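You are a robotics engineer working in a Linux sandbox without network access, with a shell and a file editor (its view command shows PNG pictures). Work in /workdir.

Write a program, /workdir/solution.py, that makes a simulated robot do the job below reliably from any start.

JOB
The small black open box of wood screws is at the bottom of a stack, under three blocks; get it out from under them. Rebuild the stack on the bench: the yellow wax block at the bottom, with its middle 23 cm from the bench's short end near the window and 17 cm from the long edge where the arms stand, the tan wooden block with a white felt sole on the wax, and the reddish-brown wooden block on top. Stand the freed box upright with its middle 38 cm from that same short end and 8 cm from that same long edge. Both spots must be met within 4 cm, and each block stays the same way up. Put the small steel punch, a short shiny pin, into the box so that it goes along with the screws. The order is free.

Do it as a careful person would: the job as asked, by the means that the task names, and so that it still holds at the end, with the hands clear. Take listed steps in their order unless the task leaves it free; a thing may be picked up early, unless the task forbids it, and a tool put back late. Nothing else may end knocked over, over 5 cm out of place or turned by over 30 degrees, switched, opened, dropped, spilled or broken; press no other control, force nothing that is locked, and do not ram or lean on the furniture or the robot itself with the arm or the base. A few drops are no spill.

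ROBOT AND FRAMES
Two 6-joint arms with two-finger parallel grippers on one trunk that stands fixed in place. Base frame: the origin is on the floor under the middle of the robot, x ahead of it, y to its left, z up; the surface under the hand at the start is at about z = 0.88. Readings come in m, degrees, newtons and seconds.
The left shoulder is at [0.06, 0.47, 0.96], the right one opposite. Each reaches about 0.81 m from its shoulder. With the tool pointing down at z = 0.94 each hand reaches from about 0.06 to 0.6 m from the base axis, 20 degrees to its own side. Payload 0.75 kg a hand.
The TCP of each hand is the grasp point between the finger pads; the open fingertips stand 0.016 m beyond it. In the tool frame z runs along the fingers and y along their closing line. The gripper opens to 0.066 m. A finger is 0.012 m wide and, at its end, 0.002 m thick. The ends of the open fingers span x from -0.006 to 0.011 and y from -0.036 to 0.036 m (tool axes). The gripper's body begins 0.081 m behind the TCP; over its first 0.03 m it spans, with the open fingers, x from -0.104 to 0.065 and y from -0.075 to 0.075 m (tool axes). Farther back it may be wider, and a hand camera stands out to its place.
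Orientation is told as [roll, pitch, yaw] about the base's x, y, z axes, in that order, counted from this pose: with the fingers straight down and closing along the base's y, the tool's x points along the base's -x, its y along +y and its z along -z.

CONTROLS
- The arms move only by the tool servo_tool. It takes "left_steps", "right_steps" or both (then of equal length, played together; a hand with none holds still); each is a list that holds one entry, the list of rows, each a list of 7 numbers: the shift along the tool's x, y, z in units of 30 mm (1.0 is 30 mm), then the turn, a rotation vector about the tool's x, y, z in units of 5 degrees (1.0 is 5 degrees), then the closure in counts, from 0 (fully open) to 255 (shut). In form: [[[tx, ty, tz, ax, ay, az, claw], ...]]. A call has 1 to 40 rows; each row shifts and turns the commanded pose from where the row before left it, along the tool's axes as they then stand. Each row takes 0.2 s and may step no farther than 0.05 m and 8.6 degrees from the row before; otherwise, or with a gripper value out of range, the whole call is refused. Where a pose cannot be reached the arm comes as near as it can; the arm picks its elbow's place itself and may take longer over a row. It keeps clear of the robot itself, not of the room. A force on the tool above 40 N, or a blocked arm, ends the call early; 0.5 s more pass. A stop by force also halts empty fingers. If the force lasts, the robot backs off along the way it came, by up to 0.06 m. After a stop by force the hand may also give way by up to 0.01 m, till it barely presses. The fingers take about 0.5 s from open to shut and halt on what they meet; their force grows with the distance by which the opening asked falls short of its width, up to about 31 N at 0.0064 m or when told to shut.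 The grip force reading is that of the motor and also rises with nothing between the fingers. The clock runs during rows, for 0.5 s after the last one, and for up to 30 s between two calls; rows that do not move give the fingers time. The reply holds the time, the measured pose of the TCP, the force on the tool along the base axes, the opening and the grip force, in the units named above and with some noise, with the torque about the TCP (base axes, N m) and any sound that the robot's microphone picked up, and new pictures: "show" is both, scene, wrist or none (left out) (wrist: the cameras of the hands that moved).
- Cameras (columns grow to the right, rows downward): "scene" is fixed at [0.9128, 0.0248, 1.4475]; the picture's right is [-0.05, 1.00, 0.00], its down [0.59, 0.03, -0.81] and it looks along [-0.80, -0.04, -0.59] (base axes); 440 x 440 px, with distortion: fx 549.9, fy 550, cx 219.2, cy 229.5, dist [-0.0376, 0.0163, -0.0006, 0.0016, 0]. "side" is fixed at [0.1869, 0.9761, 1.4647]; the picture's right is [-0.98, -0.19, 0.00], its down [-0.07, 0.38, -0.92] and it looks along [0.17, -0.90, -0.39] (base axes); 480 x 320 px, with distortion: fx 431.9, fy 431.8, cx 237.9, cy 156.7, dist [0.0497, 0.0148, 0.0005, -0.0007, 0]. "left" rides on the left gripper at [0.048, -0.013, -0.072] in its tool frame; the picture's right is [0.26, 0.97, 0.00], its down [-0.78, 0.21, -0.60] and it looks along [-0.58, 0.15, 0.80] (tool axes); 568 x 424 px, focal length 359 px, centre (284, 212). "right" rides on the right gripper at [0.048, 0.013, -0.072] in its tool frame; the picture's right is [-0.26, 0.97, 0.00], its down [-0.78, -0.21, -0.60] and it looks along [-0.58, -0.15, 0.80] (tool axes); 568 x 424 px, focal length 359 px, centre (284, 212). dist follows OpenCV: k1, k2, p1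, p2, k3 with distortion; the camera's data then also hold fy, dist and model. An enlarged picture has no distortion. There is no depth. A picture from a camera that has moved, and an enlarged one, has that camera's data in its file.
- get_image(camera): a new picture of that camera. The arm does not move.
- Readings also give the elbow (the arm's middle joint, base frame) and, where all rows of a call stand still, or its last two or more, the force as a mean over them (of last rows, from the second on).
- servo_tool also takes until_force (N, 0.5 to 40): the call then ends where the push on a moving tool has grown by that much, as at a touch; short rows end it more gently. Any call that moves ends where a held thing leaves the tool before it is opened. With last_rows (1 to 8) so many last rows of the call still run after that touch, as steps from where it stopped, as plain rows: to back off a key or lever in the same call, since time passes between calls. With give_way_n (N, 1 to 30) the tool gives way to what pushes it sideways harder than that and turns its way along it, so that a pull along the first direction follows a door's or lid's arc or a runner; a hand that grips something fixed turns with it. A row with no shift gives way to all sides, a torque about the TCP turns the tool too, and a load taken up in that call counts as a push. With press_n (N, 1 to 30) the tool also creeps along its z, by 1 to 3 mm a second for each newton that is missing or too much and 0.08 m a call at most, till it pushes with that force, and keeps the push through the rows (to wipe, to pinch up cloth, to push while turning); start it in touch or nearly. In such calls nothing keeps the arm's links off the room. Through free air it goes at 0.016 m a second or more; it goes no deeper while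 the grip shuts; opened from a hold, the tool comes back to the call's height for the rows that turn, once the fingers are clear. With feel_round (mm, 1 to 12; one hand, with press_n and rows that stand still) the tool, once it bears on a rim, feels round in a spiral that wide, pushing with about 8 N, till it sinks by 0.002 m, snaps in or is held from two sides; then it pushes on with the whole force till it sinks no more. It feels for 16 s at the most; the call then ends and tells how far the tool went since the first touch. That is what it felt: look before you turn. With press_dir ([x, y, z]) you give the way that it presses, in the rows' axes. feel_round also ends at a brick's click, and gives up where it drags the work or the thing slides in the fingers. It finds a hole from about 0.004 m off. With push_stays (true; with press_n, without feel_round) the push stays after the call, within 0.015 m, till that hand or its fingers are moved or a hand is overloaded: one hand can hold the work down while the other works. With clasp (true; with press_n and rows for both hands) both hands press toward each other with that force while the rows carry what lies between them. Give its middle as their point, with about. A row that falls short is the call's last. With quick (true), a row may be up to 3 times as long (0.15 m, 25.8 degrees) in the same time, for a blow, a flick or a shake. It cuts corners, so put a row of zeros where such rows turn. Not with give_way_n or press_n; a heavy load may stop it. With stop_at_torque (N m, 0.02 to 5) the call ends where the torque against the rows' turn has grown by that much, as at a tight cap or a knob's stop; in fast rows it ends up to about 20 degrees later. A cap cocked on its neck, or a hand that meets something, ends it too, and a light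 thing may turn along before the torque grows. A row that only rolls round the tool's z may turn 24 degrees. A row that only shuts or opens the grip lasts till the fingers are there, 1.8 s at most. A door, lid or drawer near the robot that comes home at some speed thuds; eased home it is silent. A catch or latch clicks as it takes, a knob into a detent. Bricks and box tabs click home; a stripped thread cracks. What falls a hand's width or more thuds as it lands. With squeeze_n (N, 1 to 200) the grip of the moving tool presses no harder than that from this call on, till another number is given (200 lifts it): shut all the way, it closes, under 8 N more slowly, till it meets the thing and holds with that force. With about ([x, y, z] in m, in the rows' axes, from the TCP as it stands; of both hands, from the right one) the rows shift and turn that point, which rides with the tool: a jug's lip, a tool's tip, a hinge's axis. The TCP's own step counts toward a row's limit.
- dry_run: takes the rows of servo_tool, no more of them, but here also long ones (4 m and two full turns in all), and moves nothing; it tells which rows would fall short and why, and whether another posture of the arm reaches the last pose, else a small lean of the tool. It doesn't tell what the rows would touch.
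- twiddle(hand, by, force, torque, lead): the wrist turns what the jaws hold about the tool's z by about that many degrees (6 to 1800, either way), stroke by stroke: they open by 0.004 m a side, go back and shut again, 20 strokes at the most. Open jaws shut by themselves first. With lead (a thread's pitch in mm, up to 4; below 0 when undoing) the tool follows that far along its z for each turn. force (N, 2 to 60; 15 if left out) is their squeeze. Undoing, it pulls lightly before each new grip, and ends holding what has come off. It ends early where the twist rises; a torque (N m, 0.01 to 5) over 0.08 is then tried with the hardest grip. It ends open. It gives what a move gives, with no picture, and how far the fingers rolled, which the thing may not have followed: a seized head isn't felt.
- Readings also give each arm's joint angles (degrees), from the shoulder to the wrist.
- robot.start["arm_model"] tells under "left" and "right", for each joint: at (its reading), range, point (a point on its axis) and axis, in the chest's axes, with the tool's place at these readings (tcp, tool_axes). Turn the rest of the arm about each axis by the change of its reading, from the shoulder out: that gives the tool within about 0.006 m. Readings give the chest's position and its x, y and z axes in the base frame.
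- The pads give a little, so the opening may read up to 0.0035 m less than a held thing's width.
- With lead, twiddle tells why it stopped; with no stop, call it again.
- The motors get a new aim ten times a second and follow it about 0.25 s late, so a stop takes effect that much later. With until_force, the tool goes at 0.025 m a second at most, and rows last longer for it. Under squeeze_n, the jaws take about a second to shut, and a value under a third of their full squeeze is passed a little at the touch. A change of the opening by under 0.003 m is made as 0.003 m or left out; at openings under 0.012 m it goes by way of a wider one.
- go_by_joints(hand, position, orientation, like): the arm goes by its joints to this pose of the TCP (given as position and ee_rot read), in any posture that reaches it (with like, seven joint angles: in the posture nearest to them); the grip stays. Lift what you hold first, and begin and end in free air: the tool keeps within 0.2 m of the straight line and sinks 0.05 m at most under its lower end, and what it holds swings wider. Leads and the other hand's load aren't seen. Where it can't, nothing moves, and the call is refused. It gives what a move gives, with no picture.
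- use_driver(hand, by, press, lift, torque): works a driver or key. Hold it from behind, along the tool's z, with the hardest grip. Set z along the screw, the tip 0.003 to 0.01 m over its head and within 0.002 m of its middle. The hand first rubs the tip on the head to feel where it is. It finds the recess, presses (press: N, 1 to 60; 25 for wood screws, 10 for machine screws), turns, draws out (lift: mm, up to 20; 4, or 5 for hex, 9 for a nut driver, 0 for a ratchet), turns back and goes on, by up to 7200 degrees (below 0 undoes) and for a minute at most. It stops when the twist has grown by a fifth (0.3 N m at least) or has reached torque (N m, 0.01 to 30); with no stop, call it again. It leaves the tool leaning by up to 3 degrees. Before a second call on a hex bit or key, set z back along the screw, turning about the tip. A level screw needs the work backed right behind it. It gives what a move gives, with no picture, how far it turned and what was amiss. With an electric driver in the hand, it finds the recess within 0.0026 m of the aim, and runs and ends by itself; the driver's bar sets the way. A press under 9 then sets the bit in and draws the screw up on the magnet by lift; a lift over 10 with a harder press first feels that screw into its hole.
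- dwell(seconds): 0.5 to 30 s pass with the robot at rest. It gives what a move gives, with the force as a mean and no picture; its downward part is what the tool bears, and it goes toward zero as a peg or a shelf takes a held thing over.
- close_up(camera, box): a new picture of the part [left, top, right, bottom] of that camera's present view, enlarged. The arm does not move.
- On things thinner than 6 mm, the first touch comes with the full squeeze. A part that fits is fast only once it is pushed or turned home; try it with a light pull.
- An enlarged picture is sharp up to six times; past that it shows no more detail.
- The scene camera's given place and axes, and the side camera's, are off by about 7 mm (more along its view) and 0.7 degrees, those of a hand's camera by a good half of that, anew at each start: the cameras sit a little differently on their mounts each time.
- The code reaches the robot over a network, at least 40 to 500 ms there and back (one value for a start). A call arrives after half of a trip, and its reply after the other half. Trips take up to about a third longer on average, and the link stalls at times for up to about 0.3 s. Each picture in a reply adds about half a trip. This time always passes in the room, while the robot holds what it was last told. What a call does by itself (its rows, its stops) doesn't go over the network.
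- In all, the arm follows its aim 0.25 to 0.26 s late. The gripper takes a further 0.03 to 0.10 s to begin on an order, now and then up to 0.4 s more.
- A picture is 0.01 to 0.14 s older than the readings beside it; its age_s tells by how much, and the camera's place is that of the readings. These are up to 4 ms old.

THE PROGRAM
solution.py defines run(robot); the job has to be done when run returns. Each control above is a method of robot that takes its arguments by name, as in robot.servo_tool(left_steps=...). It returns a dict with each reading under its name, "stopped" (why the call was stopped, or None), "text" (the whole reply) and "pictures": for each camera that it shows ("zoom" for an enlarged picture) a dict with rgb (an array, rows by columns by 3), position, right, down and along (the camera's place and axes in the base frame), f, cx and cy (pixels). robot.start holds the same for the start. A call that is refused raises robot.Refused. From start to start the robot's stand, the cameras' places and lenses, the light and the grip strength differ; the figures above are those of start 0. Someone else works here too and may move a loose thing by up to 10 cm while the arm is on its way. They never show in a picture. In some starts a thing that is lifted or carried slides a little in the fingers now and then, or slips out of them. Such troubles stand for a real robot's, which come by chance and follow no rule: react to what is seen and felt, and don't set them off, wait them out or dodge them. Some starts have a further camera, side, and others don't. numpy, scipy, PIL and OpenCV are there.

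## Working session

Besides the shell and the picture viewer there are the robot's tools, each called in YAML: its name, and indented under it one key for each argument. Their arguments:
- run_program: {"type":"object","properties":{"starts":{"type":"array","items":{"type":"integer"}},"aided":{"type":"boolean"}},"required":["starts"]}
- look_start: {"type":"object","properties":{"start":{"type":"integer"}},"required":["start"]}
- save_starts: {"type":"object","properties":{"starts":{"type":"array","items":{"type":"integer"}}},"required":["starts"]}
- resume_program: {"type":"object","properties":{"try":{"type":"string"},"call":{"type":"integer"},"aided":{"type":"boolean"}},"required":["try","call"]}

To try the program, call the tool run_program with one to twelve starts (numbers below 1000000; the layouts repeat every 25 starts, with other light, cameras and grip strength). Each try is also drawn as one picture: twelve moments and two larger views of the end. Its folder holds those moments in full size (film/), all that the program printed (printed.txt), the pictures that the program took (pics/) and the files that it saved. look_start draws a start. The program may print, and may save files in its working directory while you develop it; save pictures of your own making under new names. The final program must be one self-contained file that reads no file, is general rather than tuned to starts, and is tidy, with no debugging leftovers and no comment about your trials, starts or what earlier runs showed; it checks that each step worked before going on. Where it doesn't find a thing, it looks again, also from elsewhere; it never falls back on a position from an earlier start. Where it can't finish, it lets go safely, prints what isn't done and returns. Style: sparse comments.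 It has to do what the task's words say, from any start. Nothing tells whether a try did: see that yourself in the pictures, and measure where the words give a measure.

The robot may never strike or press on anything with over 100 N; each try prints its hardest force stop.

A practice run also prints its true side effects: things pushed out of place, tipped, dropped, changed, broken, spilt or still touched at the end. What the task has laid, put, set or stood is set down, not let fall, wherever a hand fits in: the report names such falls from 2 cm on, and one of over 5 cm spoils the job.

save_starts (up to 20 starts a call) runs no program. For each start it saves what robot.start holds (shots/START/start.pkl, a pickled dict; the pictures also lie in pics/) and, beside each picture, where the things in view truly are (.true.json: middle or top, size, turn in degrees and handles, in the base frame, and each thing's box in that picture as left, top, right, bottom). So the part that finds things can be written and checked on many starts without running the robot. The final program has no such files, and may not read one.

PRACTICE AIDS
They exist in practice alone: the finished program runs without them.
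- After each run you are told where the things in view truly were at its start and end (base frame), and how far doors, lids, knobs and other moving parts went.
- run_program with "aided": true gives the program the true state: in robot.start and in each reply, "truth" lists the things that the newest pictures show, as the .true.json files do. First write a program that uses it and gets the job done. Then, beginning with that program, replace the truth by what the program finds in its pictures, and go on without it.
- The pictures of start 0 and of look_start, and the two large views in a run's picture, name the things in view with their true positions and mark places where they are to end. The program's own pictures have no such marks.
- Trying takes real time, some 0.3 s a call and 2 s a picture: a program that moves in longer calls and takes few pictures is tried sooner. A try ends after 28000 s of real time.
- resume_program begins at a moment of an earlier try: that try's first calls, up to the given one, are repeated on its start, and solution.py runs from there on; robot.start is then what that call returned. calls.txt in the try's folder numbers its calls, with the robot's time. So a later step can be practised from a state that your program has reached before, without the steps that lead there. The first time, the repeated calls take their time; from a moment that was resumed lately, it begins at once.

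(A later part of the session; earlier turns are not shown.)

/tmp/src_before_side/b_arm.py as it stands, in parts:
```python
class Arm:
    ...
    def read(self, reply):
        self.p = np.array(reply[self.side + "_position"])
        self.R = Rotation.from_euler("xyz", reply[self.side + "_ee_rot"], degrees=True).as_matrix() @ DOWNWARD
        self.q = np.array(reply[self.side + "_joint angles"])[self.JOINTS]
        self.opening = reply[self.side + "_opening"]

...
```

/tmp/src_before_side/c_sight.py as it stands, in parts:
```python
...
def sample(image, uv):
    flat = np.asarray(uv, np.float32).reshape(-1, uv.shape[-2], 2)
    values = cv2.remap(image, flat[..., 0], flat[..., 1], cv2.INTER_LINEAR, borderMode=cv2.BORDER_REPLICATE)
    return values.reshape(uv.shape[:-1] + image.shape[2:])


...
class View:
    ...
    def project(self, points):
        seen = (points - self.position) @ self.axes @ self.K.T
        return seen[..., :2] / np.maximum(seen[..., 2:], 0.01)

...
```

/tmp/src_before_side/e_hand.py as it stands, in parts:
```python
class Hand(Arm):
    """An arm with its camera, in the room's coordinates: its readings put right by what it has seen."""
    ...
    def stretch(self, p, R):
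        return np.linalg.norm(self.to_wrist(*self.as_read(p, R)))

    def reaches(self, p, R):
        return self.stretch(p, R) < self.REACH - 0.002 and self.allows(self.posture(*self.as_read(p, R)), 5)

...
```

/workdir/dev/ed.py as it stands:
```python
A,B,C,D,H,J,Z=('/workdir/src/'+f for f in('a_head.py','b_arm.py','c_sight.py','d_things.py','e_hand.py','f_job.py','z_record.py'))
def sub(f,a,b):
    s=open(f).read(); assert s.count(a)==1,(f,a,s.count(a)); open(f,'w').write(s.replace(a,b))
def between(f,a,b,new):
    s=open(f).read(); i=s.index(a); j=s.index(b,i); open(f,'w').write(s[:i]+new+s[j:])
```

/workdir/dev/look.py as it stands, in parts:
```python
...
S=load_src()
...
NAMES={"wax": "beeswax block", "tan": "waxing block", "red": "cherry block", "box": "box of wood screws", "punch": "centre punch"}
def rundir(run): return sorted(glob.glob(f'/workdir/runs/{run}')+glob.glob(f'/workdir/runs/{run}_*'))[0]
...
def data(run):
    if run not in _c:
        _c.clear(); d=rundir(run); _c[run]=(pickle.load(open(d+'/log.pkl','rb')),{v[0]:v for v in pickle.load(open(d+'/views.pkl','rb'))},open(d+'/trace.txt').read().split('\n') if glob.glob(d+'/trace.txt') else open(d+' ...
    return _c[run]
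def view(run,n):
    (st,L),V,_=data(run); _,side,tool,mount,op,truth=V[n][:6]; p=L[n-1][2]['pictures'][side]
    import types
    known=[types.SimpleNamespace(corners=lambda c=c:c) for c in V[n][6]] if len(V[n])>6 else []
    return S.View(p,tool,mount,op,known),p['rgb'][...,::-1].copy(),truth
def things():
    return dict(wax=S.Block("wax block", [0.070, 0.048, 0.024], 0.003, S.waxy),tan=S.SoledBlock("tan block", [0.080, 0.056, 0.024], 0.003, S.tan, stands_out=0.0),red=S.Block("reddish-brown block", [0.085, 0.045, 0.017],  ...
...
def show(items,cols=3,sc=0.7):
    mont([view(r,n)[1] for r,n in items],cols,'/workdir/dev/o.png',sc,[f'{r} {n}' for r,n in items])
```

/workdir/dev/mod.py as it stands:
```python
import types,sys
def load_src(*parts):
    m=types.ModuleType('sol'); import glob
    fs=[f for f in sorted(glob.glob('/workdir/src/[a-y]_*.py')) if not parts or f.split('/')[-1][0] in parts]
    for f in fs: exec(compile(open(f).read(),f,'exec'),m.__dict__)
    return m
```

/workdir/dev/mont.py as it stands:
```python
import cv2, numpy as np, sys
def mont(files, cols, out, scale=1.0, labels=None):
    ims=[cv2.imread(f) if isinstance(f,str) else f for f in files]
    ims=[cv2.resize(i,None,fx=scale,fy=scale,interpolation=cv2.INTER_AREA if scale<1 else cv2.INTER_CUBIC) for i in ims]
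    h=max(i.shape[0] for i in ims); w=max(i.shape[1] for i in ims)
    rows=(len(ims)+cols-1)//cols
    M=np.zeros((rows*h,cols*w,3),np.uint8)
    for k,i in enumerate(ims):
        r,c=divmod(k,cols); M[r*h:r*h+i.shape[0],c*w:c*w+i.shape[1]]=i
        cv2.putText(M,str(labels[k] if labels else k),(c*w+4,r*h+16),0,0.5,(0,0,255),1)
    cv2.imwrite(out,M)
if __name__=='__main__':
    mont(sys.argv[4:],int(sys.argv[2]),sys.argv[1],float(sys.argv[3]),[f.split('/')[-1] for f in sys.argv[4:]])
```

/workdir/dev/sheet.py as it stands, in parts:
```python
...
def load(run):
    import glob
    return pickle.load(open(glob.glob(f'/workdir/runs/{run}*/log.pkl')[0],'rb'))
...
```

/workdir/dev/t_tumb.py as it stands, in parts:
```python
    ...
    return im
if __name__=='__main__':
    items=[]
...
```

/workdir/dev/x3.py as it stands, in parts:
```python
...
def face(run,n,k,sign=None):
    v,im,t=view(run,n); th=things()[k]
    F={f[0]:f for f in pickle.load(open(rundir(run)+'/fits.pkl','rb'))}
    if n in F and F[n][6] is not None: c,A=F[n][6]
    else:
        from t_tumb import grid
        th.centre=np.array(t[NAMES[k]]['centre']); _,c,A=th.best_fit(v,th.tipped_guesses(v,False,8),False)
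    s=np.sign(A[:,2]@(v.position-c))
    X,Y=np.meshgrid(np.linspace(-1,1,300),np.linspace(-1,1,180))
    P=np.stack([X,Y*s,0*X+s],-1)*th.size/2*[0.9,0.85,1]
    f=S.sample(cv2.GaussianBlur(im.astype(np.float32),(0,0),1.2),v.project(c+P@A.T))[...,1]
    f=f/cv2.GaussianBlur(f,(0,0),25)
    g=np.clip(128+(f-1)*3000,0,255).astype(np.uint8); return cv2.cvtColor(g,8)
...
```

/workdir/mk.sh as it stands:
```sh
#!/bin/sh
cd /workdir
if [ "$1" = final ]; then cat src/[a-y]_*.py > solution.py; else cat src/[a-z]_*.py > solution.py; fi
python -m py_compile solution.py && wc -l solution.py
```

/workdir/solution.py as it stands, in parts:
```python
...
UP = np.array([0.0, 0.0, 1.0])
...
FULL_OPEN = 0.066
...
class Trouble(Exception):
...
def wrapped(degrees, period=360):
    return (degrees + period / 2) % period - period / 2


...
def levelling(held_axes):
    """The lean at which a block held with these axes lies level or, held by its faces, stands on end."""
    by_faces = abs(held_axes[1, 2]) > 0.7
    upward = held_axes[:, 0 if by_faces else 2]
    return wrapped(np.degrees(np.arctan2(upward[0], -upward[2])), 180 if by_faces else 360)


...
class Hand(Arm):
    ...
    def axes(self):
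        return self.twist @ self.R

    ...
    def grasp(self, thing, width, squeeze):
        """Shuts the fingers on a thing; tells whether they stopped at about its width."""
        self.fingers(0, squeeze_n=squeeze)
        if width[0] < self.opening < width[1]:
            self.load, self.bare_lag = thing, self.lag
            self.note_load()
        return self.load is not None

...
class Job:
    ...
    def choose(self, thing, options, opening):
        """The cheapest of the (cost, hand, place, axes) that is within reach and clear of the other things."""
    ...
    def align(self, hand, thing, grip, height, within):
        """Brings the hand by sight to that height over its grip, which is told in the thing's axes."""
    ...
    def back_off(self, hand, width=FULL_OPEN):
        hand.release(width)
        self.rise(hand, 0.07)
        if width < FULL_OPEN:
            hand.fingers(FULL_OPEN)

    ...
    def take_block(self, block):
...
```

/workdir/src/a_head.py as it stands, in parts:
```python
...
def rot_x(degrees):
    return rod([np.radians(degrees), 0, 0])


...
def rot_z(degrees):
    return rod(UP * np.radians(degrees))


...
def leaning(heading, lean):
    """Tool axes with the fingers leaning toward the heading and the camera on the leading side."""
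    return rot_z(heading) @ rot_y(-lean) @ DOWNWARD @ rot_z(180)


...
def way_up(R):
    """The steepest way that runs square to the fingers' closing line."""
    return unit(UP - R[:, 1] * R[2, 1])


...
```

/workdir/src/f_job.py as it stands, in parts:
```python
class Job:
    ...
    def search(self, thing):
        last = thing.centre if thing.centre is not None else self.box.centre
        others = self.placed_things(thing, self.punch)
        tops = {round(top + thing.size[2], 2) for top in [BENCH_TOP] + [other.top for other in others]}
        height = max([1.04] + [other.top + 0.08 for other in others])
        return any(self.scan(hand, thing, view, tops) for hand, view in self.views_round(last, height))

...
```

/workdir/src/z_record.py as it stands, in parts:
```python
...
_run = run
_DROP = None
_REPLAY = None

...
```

```bash
cd /workdir/dev; python - <<'E'
from look import *
(st,L),V,tr=data('028_start10')
print(np.array(L[21][1]['right_steps'][0])[:,6]); print(L[21][2]['text'][:900])
E
cd ..; grep -A22 "dropped" runs/029_start10/trace.txt | cut -c1-140; grep -A40 dropped runs/030_start4/trace.txt | cut -c1-250; grep -l "right hand): the held" runs/*/trace.txt
```

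```text
[255. 255. 255. 255. 255. 255. 255. 255. 255. 255. 255. 255. 255.  24.  24.  24.]
time: 45.8
left_position: [0.2868, 0.2869, 1.1191]
left_ee_rot: [-0.9, -1.5, 0.1]
left_wrist_force: [-1.0, 3.2, -1.9]
left_torque: [-0.23, -0.1, -0.05]
left_opening: 0.0659
left_grip_force: 0.1
left_joint angles: [39.1, -13.0, 0.0, 92.8, -0.2, 98.5, 39.1]
left_elbow: [0.0531, 0.4761, 1.2662]
right_position: [0.404, -0.0767, 0.9859]
right_ee_rot: [-0.6, 39.5, -89.4]
right_wrist_force: [-5.3, -3.9, -1.7]
right_torque: [0.17, -0.22, -0.19]
right_opening: 0.0
right_grip_force: 22.8
right_joint angles: [37.4, 18.2, 0.0, 88.5, 39.3, 54.6, 108.5]
right_elbow: [0.179, -0.379, 1.226]
right joints allow a turn about the tool's z of: [60.0, -280.0]
chest position: [-0.0001, 0.0, 0.9602]
chest axes: [[1.0, 0.0, 0.0], [0.0, 1.0, 0.0], [0.0, 0.0, 1.0]]
heard: thud
stopped in row 11 (right hand): the held thing left the tool; the commanded pose is now the measured one
23   dropped at (404 -77 986) open 0.0
27   track wax block r ok (406 -62 897) yaw 88 q 0.36 (0.8, 1.0) tw [-2.  -1.2  0. ] err (2 0 5) 0 tilt 0
30   track wax block r ok (407 -63 896) yaw 88 q 0.82 (0.78, 1.0) tw [-2.4 -0.5  0. ] err (3 -1 4) -0 tilt 0
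30   align wax block True h=0.032 at (405 -69 941) lean 35
32   track wax block r ok (408 -62 896) yaw 88 q 0.79 (0.68, 1.0) tw [-2.4 -0.2  0. ] err (4 -0 4) -0 tilt 0
32   align wax block True h=0.000 at (408 -70 907) lean 35
33   grasp wax block True 47.6 at (407 -71 906)
35   track wax block r ok (392 -107 927) yaw -269 q 0.69 (0.68, 0.79) tw [-2.4 -0.2  0. ] tilt 0 err (3 0 5) -1 tilt 0
40   touch_down  True (1 1 3) open 47.6
44   track wax block r ok (394 -107 898) yaw -269 q 0.83 (0.84, 1.0) tw [-2.4 -0.4  0. ] err (4 -0 6) -1 tilt 0
44 t=87 > restack 
46   track tan block r ok (429 27 964) yaw -90 q 0.82 (0.78, 1.0) tw [-2.8 -0.4  0. ] err (-1 -3 3) 0 tilt 0
51   track tan block r ok (431 28 964) yaw -90 q 0.78 (0.79, 1.0) tw [-2.4 -0.9  0. ] err (1 -2 3) 0 tilt 0
51   align tan block True h=0.032 at (429 20 1007) lean 36
53   track tan block r ok (432 29 965) yaw -90 q 0.70 (0.68, 0.9) tw [-2.5 -0.9  0. ] err (2 -1 4) 0 tilt 0
53   align tan block True h=0.000 at (432 21 976) lean 35
54   grasp tan block True 55.4 at (432 22 974)
56   track tan block r ok (396 -107 960) yaw -89 q 0.63 (0.7, 0.73) tw [-2.5 -0.9  0. ] tilt 1 err (4 -0 5) 0 tilt 1
62   touch_down  True (0 2 -2) open 55.4
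66   track tan block r ok (395 -105 922) yaw -88 q 0.77 (0.77, 1.0) tw [-2.1 -1.3  0. ] err (4 -0 6) -0 tilt 0
66 t=120 > restack 
68   track reddish-brown block r ok (432 29 947) yaw -89 q 0.81 (0.71, 1.0) tw [-1.4 -1.4 -0. ] err (2 -1 7) 1 tilt 0
70   track reddish-brown block r ok (432 29 945) yaw -89 q 0.83 (0.67, 1.0) tw [-0.8 -1.5 -0. ] err (2 -1 5) 1 tilt 0
44   dropped at (396 -96 968) open 0.0
48   track tan block r ok (433 -57 911) yaw -249 q 0.39 (0.8, 0.85) tw [-0.7 -4.8  0.1] tilt 30 err (5 -2 6) -2 tilt 32
51   track tan block r ok (435 -58 914) yaw -248 q 0.52 (0.82, 0.64) tw [-0.7 -4.8  0.1] tilt 31 err (7 -3 9) -1 tilt 32
53   track tan block r FAIL (435 -58 914) yaw -248 q 0.37 (0.78, 0.48) tw [-0.7 -4.8  0.1] tilt 31 err (7 -3 9) -1 tilt 32
53   align tan block False h=0.032 at (473 -128 947) lean 46
   !![55 t=120.1] None ['right hand out of reach, approached as far as the arm can: row 6 (row 6: joint 2, 5 at its end (1 is at the shoulder); short by 0.007 m and 2.0 degrees)']
57   track tan block r ok (431 -57 910) yaw -252 q 0.70 (0.74, 0.98) tw [-0.7 -4.8  0.1] tilt 32 err (5 -3 5) -2 tilt 33
61   track tan block r FAIL (431 -57 910) yaw -252 q 0.45 (0.83, 0.54) tw [-0.7 -4.8  0.1] tilt 32 err (5 -3 5) -2 tilt 33
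61   align tan block False h=0.032 at (461 -111 944) lean 42
65   track tan block r ok (431 -56 909) yaw -251 q 0.75 (0.76, 1.0) tw [-0.7 -4.8  0.1] tilt 31 err (5 -2 4) -1 tilt 33
65 t=149 > clear_hands 
true corner (225 -345)
runs/022_start1/trace.txt
runs/023_start1/trace.txt
runs/023_start5/trace.txt
runs/025_start49/trace.txt
runs/028_start10/trace.txt
```

```bash
cd /workdir; ls runs/029_start10 | head -20; cat runs/029_start10/printed.txt; cat dev/slips.py; ls runs | awk -F_ '{print $1}' | uniq -c | tail -16
```

```text
calls.txt
film
film.png
fits.pkl
log.pkl
pics
printed.txt
solution.py
trace.txt
views.pkl
inject wax 0.54
calls 185 t=335 fails at ; 23   dropped at (404 -77 986) open 0.0; !![144 t=266.1] stopped in row 6 (left hand): the held thing left t
wax (-5 9) tan (1 1 24) red (1 1 20) box (-10 2) punch (-2 -6 -18)
import pickle,glob,numpy as np,collections,sys
n=0; tot=collections.Counter()
for d in sorted(glob.glob('/workdir/runs/*/log.pkl')):
    run=d.split('/')[-2]
    if run[:3]<sys.argv[1] or 'inject' in open(d.replace('log.pkl','printed.txt')).read(): continue
    try:
        st,L=pickle.load(open(d,'rb')); L[0][:3]
    except Exception as e: continue
    n+=1; last={'left':0.066,'right':0.066}; t0={}
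    for i,e in enumerate(L,1):
        name,k,r=e[:3]
        if 'refused' in r: continue
        for s in last:
            if s+'_opening' not in r: continue
            o=r[s+'_opening']; rows=k.get(s+'_steps'); 
            if 'squeeze_n' in k and rows and o>0.0015: t0[s]=(r['time'],np.array(r[s+'_position'])); tot[round(o,2)]+=1
            if rows and rows[0][-1][6]==255 and 'squeeze_n' not in k and (o<last[s]-0.0015) or (r.get('stopped') and 'force' not in r['stopped'] and rows):
                print(run,i,s,'open %.1f->%.1f'%(last[s]*1000,o*1000),'rows',len(rows[0]),'dt %.1f'%(r['time']-t0.get(s,(0,))[0]),'moved',((np.array(r[s+'_position'])-t0.get(s,(0,0))[1])*1000).round(0),(r.get('stopped') or '')[:70])
            last[s]=o
print(n,tot)
      2 015
      1 016
      3 017
      2 018
      6 019
      1 020
     12 021
      6 022
      6 023
      6 024
     12 025
      1 026
      1 027
     12 028
      1 029
      1 030
```

```bash
cd /workdir/dev; cat > x5.py <<'E'
from look import *
import sys,re
for d in sorted(sum([glob.glob(f'/workdir/runs/{a}*') for a in sys.argv[1:]],[])):
    run=d.split('/')[-1]
    (st,L),V,tr=data(run)
    pr=open(d+'/printed.txt').read()
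    m=re.search(r'inject (\w+)',pr)
    dl=[l for l in tr if 'dropped' in l]
    if not (m and dl): continue
    k=m.group(1); n=int(dl[0].split()[0])
    seq=[(i,V[i][5][NAMES[k]]) for i in V if NAMES[k] in V[i][5]]
    after=[t for i,t in seq if i>n]
    if not after: continue
    fin=[t for t in L[-1][2]['truth'] if t['name']==NAMES[k]] or after[-1:]
    a,f=np.array(after[0]['centre']),np.array(fin[0]['centre'])
    print(run,k,dl[0].split('at')[1],'land',a,'tilt',after[0]['tilt'],'to final %.0f'%(1000*np.linalg.norm(a-f)),'xy %.0f'%(1000*np.linalg.norm((a-f)[:2])),'grasps',sum('grasp '+k in l and 'True' in l for l in tr))
E
python x5.py 027 028 029
```

```text
027_start4 wax  (407 -68 1001) open 0.8 land [ 0.343 -0.037  0.904] tilt 90 to final 78 xy 77 grasps 3
028_start0 tan  (451 -91 958) open 0.0 land [ 0.469 -0.065  0.906] tilt 22 to final 62 xy 61 grasps 2
028_start1 wax  (414 -59 1008) open 0.0 land [ 0.42  -0.073  0.892] tilt 180 to final 49 xy 49 grasps 2
028_start10 wax  (404 -77 986) open 0.0 land [ 0.404 -0.062  0.892] tilt 0 to final 0 xy 0 grasps 1
028_start11 red  (444 -167 986) open 0.0 land [ 0.451 -0.133  0.936] tilt 0 to final 27 xy 27 grasps 2
028_start2 tan  (422 -70 982) open 55.1 land [ 0.401 -0.135  0.944] tilt 0 to final 45 xy 35 grasps 2
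028_start3 tan  (450 -108 966) open 0.0 land [ 0.441 -0.062  0.907] tilt 18 to final 64 xy 64 grasps 2
028_start4 tan  (396 -96 968) open 0.0 land [ 0.428 -0.055  0.905] tilt 32 to final 78 xy 67 grasps 2
028_start5 tan  (452 -152 963) open 0.0 land [ 0.477 -0.109  0.905] tilt 21 to final 69 xy 68 grasps 2
028_start6 red  (446 -114 973) open 0.5 land [ 0.458 -0.058  0.917] tilt 47 to final 62 xy 59 grasps 2
028_start7 red  (404 -82 977) open 0.3 land [ 0.411 -0.038  0.939] tilt 3 to final 77 xy 77 grasps 2
028_start8 wax  (399 -147 948) open 0.0 land [ 0.408 -0.113  0.892] tilt 0 to final 53 xy 53 grasps 2
028_start9 tan  (445 -126 967) open 0.0 land [ 0.451 -0.102  0.916] tilt 0 to final 16 xy 16 grasps 2
029_start10 wax  (404 -77 986) open 0.0 land [ 0.404 -0.062  0.892] tilt 0 to final 46 xy 46 grasps 2
```

```bash
cd /workdir/dev; python - <<'E'
from look import *
show([('030_start4',n) for n in (48,51,53,57,61,65)],3,0.55)
E
```

```text
(no output)
```

View /workdir/dev/o.png

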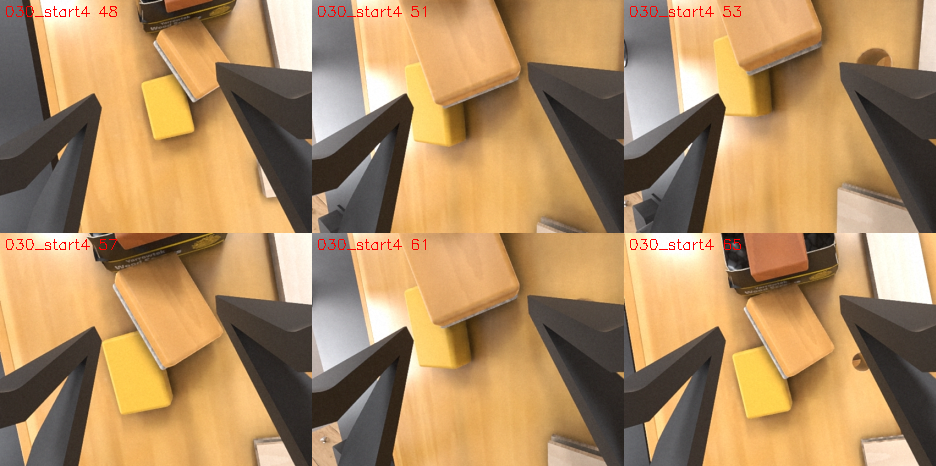

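```bash
cd /workdir/dev; cat > x6.py <<'E'
from look import *
import types
(st,L),V,tr=data('030_start4')
rob=types.SimpleNamespace(start=st)
h=S.Hand(rob,'right',90,37)
for c in ([0.48,0.03,0.985],[0.48,0.03,0.961]):
  for lean in (35,37,39,41,48):
    R=S.leaning(90,lean); p=np.array(c)-[0,0,0.001]-R@[0,0,0.014]
    print(c,lean,'%.3f %.3f'%(h.stretch(p,R),h.stretch(p+0.032*S.UP,R)))
for roll in (-30,-15,0):
  for lean in (41,35,20,10):
    R=S.rot_z(112)@S.rot_x(-roll)@S.leaning(0,lean); p=np.array([0.433,-0.057,0.91])-R@[0,0,0.014]
    print(roll,lean,R[:,2],'%.3f %.3f'%(h.stretch(p,R),h.stretch(p+0.032*S.way_up(R),R)),h.reaches(p,R))
E
python x6.py
```

```text
Traceback (most recent call last):
  File "/workdir/dev/x6.py", line 5, in <module>
    h=S.Hand(rob,'right',90,37)
  File "/workdir/src/e_hand.py", line 10, in __init__
    picture = robot.start["pictures"][side]
              ~~~~~~~~~~~~~~~~~~~~~~~^^^^^^
KeyError: 'right'
```

```bash
cd /workdir/dev; sed -i "s/030_start4/028_start4/" x6.py; python x6.py
```

```text
[0.48, 0.03, 0.985] 35 0.599 0.610
[0.48, 0.03, 0.985] 37 0.593 0.605
[0.48, 0.03, 0.985] 39 0.588 0.599
[0.48, 0.03, 0.985] 41 0.583 0.594
[0.48, 0.03, 0.985] 48 0.566 0.577
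[0.48, 0.03, 0.961] 35 0.591 0.601
[0.48, 0.03, 0.961] 37 0.586 0.596
[0.48, 0.03, 0.961] 39 0.581 0.591
[0.48, 0.03, 0.961] 41 0.576 0.586
[0.48, 0.03, 0.961] 48 0.560 0.569
-30 41 [-0.596  0.467 -0.654] 0.597 0.617 False
-30 35 [-0.595  0.378 -0.709] 0.609 0.629 False
-30 20 [-0.564  0.141 -0.814] 0.637 0.658 False
-30 10 [-0.522 -0.023 -0.853] 0.653 0.674 False
-15 41 [-0.427  0.535 -0.729] 0.562 0.577 True
-15 35 [-0.411  0.452 -0.791] 0.572 0.587 True
-15 20 [-0.354  0.226 -0.908] 0.596 0.612 False
-15 10 [-0.301  0.066 -0.951] 0.612 0.627 False
0 41 [-0.246  0.608 -0.755] 0.523 0.531 True
0 35 [-0.215  0.532 -0.819] 0.530 0.538 True
0 20 [-0.128  0.317 -0.94 ] 0.550 0.559 True
0 10 [-0.065  0.161 -0.985] 0.565 0.575 True
```

```bash
cd /workdir/dev; python - <<'E'
from ed import *
between(J,'    def take_block','    def lay_block','''    def take_block(self, block):
        hand, options, roll = self.right, [], np.degrees(np.arcsin(block.axes[2, block.across]))
        turns, leans = (0, 180, 8, -8, 172, 188), (35, 37, 39, 41, 48, 28, 20, 10, -10, -25)
        for turn, lean, askew, along in product(turns, leans, {0, roll / 2, roll}, (0, 0.022, -0.022)):
            R = rot_z(block.yaw) @ rot_x(roll - askew) @ leaning(turn, lean)
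            tips = block.centre + along * block.axes[:, 0] + UP * (0.005 - block.size[2] / 4)
            p = tips - R @ [0 if block.level else 0.005, 0, 0.014]
            tilt_left = max(0, abs(levelling(R.T @ block.axes) - 5) - 37)
            cost = abs(lean - 35) + 3 * (abs(wrapped(turn, 180)) + abs(askew) + tilt_left) + 4000 * abs(along)
            if hand.stretch(p + 0.032 * way_up(R), R) < hand.REACH + 0.01:
                options.append((cost, hand, p, R))
        chosen = self.choose(block, options, FULL_OPEN)
        if not chosen:
            raise Trouble(f"the {block.name} lies where it can't be gripped")
        _, p, R = chosen
        grip = (block.axes.T @ (p - block.centre), block.axes.T @ R)
        width = block.size[block.across] + np.array([-0.005, 0.003 if block.level else 0.007])
        if (self.align(hand, block, grip, 0.032, [0.005, 0.002, 0.007])
                and self.align(hand, block, grip, 0.0, [0.005, 0.004, 0.0025]) and hand.grasp(block, width, 20)):
            block.lifted = True
            return hand
        self.back_off(hand)
        return None

''')
E
cd /workdir; ./mk.sh; sed -i 's/^_REPLAY = None/_REPLAY = ("028_start4", 44)/; s/^_DROP = None/_DROP = (["tan"], (0.5, 0.6), 0)/' solution.py
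```

```text
1446 solution.py
```

resume_program:
  try: "028_start4"
  call: 44
  aided: true

```text
start 4: the program ran to its end; ended at 388 s after 133 calls; force stops 0; side effects: none; picture: runs/031_start4/film.png
truly, at the start (base frame, m): beeswax block middle [0.43, 0.03, 0.985], turned -90.0 degrees; assembly end top [0.575, 0.295, 0.88], turned -90.0 degrees; waxing block middle [0.43, 0.03, 0.961], turned -90.0 degrees; cherry block middle [0.43, 0.03, 0.94], turned -90.0 degrees; box of wood screws middle [0.43, 0.03, 0.906], turned 0.0 degrees; centre punch middle [0.354, 0.15, 0.885], turned -90.0 degrees; near stile middle [0.54, 0.008, 0.885], turned 180.0 degrees; back panel insert middle [0.605, 0.415, 0.9], turned -1.0 degrees; back panel insert middle [0.621, 0.403, 0.903], turned 2.0 degrees
truly, at the end (base frame, m): beeswax block middle [0.387, -0.101, 0.892], turned -87.0 degrees; assembly end top [0.575, 0.295, 0.88], turned -90.0 degrees; waxing block middle [0.383, -0.097, 0.916], turned -85.0 degrees; cherry block middle [0.381, -0.095, 0.936], turned -86.0 degrees; box of wood screws middle [0.294, 0.049, 0.906], turned 0.0 degrees; centre punch middle [0.291, 0.048, 0.888], turned -90.0 degrees; drying sticker middle [0.535, 0.515, 0.889], turned -90.0 degrees; back panel insert middle [0.605, 0.415, 0.9], turned -1.0 degrees; back panel insert middle [0.621, 0.403, 0.903], turned 2.0 degrees; near stile middle [0.54, 0.008, 0.885], turned 180.0 degrees
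inject tan 0.6
calls 176 t=388 fails at ; 44   dropped at (396 -96 968) open 0.0
wax (-8 14) tan (-4 4 24) red (-2 2 20) box (-11 14) punch (-3 -1 -18)
```

```bash
cd /workdir; grep -A32 dropped runs/031_start4/trace.txt | cut -c1-150
```

```text
44   dropped at (396 -96 968) open 0.0
48   track tan block r ok (433 -57 910) yaw -249 q 0.39 (0.8, 0.85) tw [-0.7 -4.8  0.1] tilt 30 err (5 -2 5) -2 tilt 32
53   track tan block r ok (434 -59 914) yaw -248 q 0.64 (0.66, 1.0) tw [-0.7 -4.8  0.1] tilt 30 err (6 -4 9) -1 tilt 32
53   align tan block True h=0.032 at (448 -65 949) lean 43
55   track tan block r ok (434 -59 915) yaw -248 q 0.61 (0.79, 0.81) tw [-0.7 -4.8  0.1] tilt 32 err (6 -4 10) -1 tilt 32
57   track tan block r ok (434 -59 915) yaw -248 q 0.61 (0.69, 0.93) tw [-0.7 -4.8  0.1] tilt 32 err (6 -4 10) -1 tilt 32
57   align tan block True h=0.000 at (440 -70 922) lean 44
58   grasp tan block True 59.1 at (441 -71 922)
60   track tan block r ok (390 -102 961) yaw -269 q 0.59 (0.69, 0.81) tw [-0.7 -4.8  0.1] tilt 14 err (5 -1 5) -2 tilt 15
68   touch_down  True (1 2 -10) open 55.5
72   track tan block r ok (391 -100 921) yaw -269 q 0.77 (0.79, 1.0) tw [-1.2 -5.1  0.2] err (5 -2 5) -2 tilt 0
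72 t=151 > restack 
74   track reddish-brown block r ok (436 31 943) yaw -90 q 0.80 (0.78, 1.0) tw [-0.7 -5.1  0.1] err (5 -5 3) -2 tilt 0
76   track reddish-brown block r ok (436 32 943) yaw -90 q 0.82 (0.74, 1.0) tw [-0.3 -5.1  0.1] err (5 -4 3) -2 tilt 0
76   align reddish-brown block True h=0.032 at (436 23 987) lean 37
78   track reddish-brown block r ok (437 31 943) yaw -90 q 0.79 (0.74, 0.98) tw [-0.4 -5.   0.1] err (6 -5 3) -2 tilt 0
78   align reddish-brown block True h=0.000 at (436 23 952) lean 37
79   grasp reddish-brown block True 44.1 at (436 22 947)
81   track reddish-brown block r ok (391 -100 980) yaw -89 q 0.63 (0.8, 0.71) tw [-0.4 -5.   0.1] tilt 5 err (4 -3 3) -2 tilt 7
88   touch_down  True (1 2 -5) open 44.1
92   track reddish-brown block r ok (386 -96 940) yaw -87 q 0.74 (0.74, 1.0) tw [-0.7 -4.9  0.1] err (5 -1 4) -1 tilt 0
94   track box r ok (436 25 905) yaw -1 q 0.71 (0.75, 0.84) tw [ 0.  -5.1  0.1] err (6 -5 -1) -1 tilt 0
98   swing  True (415 28 1066)
100   track box l ok (431 25 904) yaw -0 q 0.85 (0.67, 1.0) tw [-0.1 -0.2  0. ] err (1 -5 -2) -0 tilt 0
100   match_hands  (5 0 0)
100 t=213 > stow_punch 
100 t=213 > search punch
102   scan punch False 0.29
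105   scan punch False 0.17
108   scan punch False 0.43
111   scan punch False 0.07
114   scan punch False 0.07
117   scan punch False 0.19
```

```bash
cd /workdir/dev; cat > x7.py <<'E'
from look import *
import sys
from multiprocessing import Pool
def patch(v,th,c,A,s1,s2):
    xs,ys=[np.arange(-h/2+0.005,h/2-0.0049,0.0005) for h in th.size[:2]]
    xs-=xs.mean(); ys-=ys.mean()
    P=np.stack(np.broadcast_arrays(xs[None],ys[:,None],th.size[2]/2),-1)
    uv=v.project(c+P@A.T)
    g=np.log(S.sample(v.colour,uv)[...,:2].mean(2)); f=np.float32(S.sample(v.free,uv)>0)
    def bl(s): return cv2.GaussianBlur(g*f,(0,0),s)/(cv2.GaussianBlur(f,(0,0),s)+1e-6)
    d=(bl(s1)-bl(s2))*f
    return np.tanh(d/(2*np.median(abs(d[f>0]))+1e-9)) if f.mean()>0.5 else None
def corr(a,b):
    return cv2.matchTemplate(np.float32(a),np.float32(b[3:-3,3:-3]),cv2.TM_CCORR_NORMED).max()
def one(a):
    cv2.setNumThreads(1)
    run,k=a; th=things()[k]; F=[f for f in pickle.load(open(rundir(run)+'/fits.pkl','rb')) if f[1]==th.name and f[6] is not None]
    out=[]; ref=None; ims=[]
    for f in F:
        v,im,t=view(run,f[0]); c,A=f[6]
        if A[2,2]<0: A=A*[-1,1,-1]
        dist=np.linalg.norm(c-v.position)
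        if dist>0.2 or A[2,2]<0.9: continue
        p=patch(v,th,c,A,*SC)
        if p is None: continue
        if ref is None: ref=p; ims.append(p); continue
        if t[NAMES[k]]['centre'][1]>-0.04: continue
        cs=[corr(ref,p),corr(ref,p[::-1,::-1])]
        out.append('%d:%s%.2f/%.2f/%.2f'%(f[0],'U' if t[NAMES[k]]['tilt']>90 else '',max(cs),min(cs),max(corr(ref,p[::-1]),corr(ref,p[:,::-1])))); ims.append(p)
    print(run,k,' '.join(out),flush=True)
    return [cv2.resize(np.uint8(127+120*np.dstack([p]*3)),(180,100)) for p in (ims+ims+ims)[:3]]
SC=(float(sys.argv[1]),float(sys.argv[2]))
if __name__=='__main__':
    items=[(f'028_start{i}',k) for k in ('wax','red') for i in (0,1,2,3,5,6,7,8,9,11)]
    ims=sum(Pool(2).map(one,items),[])
    mont(ims,6,'/workdir/dev/o.png',1,['']*len(ims))
E
OMP_NUM_THREADS=1 python x7.py 2 8
```

```text
028_start0 wax 28:-0.06/-0.10/0.01 39:0.08/0.06/0.02
028_start3 wax 28:0.01/-0.01/0.01 40:-0.05/-0.10/0.06
028_start5 wax 28:0.07/0.06/0.16 39:0.07/0.03/0.00 56:0.07/0.05/0.15
028_start1 wax 30:U0.05/0.03/0.14 32:U0.11/-0.03/0.07 35:U0.12/0.03/0.03 44:U0.20/0.12/0.16
028_start6 wax 26:0.10/-0.03/0.09 36:0.05/-0.09/0.11
028_start2 wax 24:0.20/0.08/0.21 33:0.12/0.08/0.12
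028_start11 wax 24:0.10/-0.01/0.09 34:0.13/0.09/0.16
028_start7 wax 25:0.14/0.07/0.19 35:0.14/0.12/0.13
028_start0 red 91:0.66/-0.06/0.51 100:0.95/-0.03/0.73 174:0.95/-0.05/0.73
028_start8 wax 30:0.10/0.05/0.18 32:0.03/-0.01/0.06 35:0.04/0.04/0.17 45:0.07/0.04/0.09
028_start1 red 80:0.48/0.05/0.35 89:0.96/0.01/0.73 153:0.95/0.04/0.73
028_start2 red 90:0.60/0.02/0.45 99:0.92/-0.09/0.70 177:0.93/-0.10/0.68
028_start9 wax 26:0.10/0.02/0.10 36:0.04/0.02/0.08
028_start3 red 94:0.71/-0.22/0.61 104:0.92/-0.02/0.73 188:0.93/-0.00/0.73
028_start6 red 99:0.96/-0.02/0.73 99:0.96/-0.02/0.73 169:0.95/-0.02/0.71
028_start5 red 87:0.70/-0.12/0.51 97:0.90/-0.02/0.68 194:0.91/-0.04/0.71
028_start9 red 91:0.55/0.00/0.38 101:0.83/0.01/0.62 273:0.83/0.07/0.63
028_start7 red 85:0.67/-0.02/0.51 95:0.90/-0.08/0.70 164:0.91/-0.07/0.69
028_start8 red 73:0.76/-0.20/0.61 83:0.93/0.01/0.74 165:0.93/0.00/0.73
028_start11 red 72:0.95/-0.04/0.73 75:0.91/-0.07/0.70 77:0.75/-0.10/0.56 80:0.60/-0.09/0.48 90:0.93/-0.05/0.71 164:0.93/-0.04/0.74
```

View /workdir/dev/o.png

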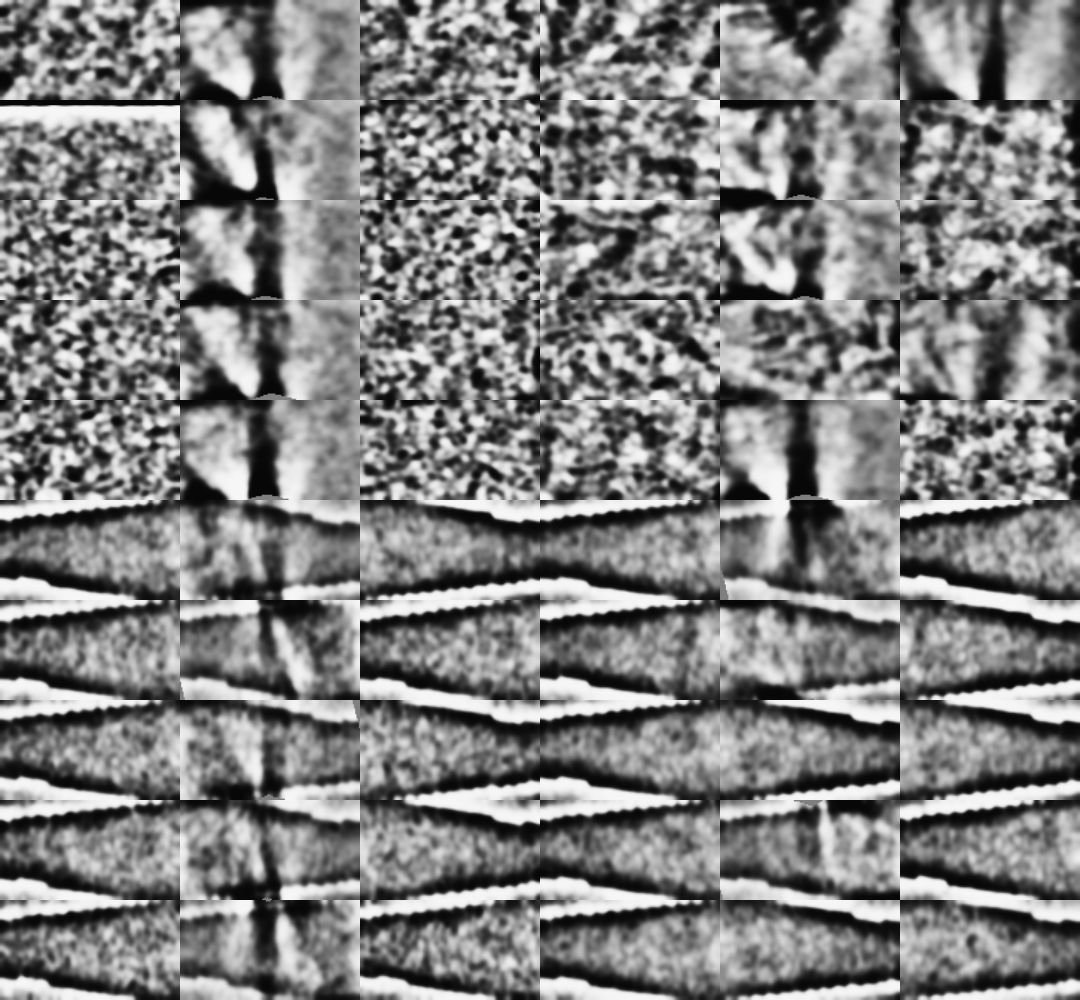

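```bash
cd /workdir; for f in runs/0{13,14,15,16,17,18,19,20,21,22,23,24,25,28}*/trace.txt; do [ -f $f ] && awk -v f=${f:5:12} '/grasp/ && /True/ {g=$3" "$4; n=$1} /held thing left/ {print f, g, "grasp call", n, $1, $6, $7}' $f; done 2>/dev/null; ls -d runs/0{13,14,15,16,17,18,19,20,21,22,23,24,25,28}* | wc -l; grep -h inject runs/022_start1/printed.txt runs/023_start1/printed.txt runs/023_start5/printed.txt; cd dev; python slips.py 013 | grep right | cut -c1-130 | head -20
```

```text
021_start39/ punch True grasp call 135 !![136 11 (left
022_start1/t reddish-brown block grasp call 105 !![106 8 (right
023_start1/t tan block grasp call 38 !![41 8 (right
023_start1/t tan block grasp call 64 !![65 5 (right
023_start5/t wax block grasp call 43 !![44 7 (right
025_start49/ wax block grasp call 24 !![25 10 (right
025_start57/ punch True grasp call 123 !![124 8 (left
025_start57/ box True grasp call 136 !![137 3 (left
028_start10/ wax block grasp call 21 !![22 11 (right
028_start5/t punch True grasp call 154 !![155 6 (left
028_start9/t box True grasp call 132 !![134 8 (left
028_start9/t punch True grasp call 167 !![168 6 (left
028_start9/t punch True grasp call 186 !![187 11 (left
74
inject red 0.86
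inject tan 0.32
inject wax 0.25
025_start49 25 right open 47.2->3.6 rows 17 dt 3.5 moved [-28. -86.  -2.] stopped in row 10 (right hand): the held thing left the 
026_start49 25 right open 47.2->3.6 rows 17 dt 3.5 moved [-28. -86.  -2.] stopped in row 10 (right hand): the held thing left the 
```

```bash
cd /workdir; ./mk.sh; grep -n "^_DROP\|^_REPLAY" solution.py
```

```text
1446 solution.py
1386:_DROP = None
1387:_REPLAY = None
```

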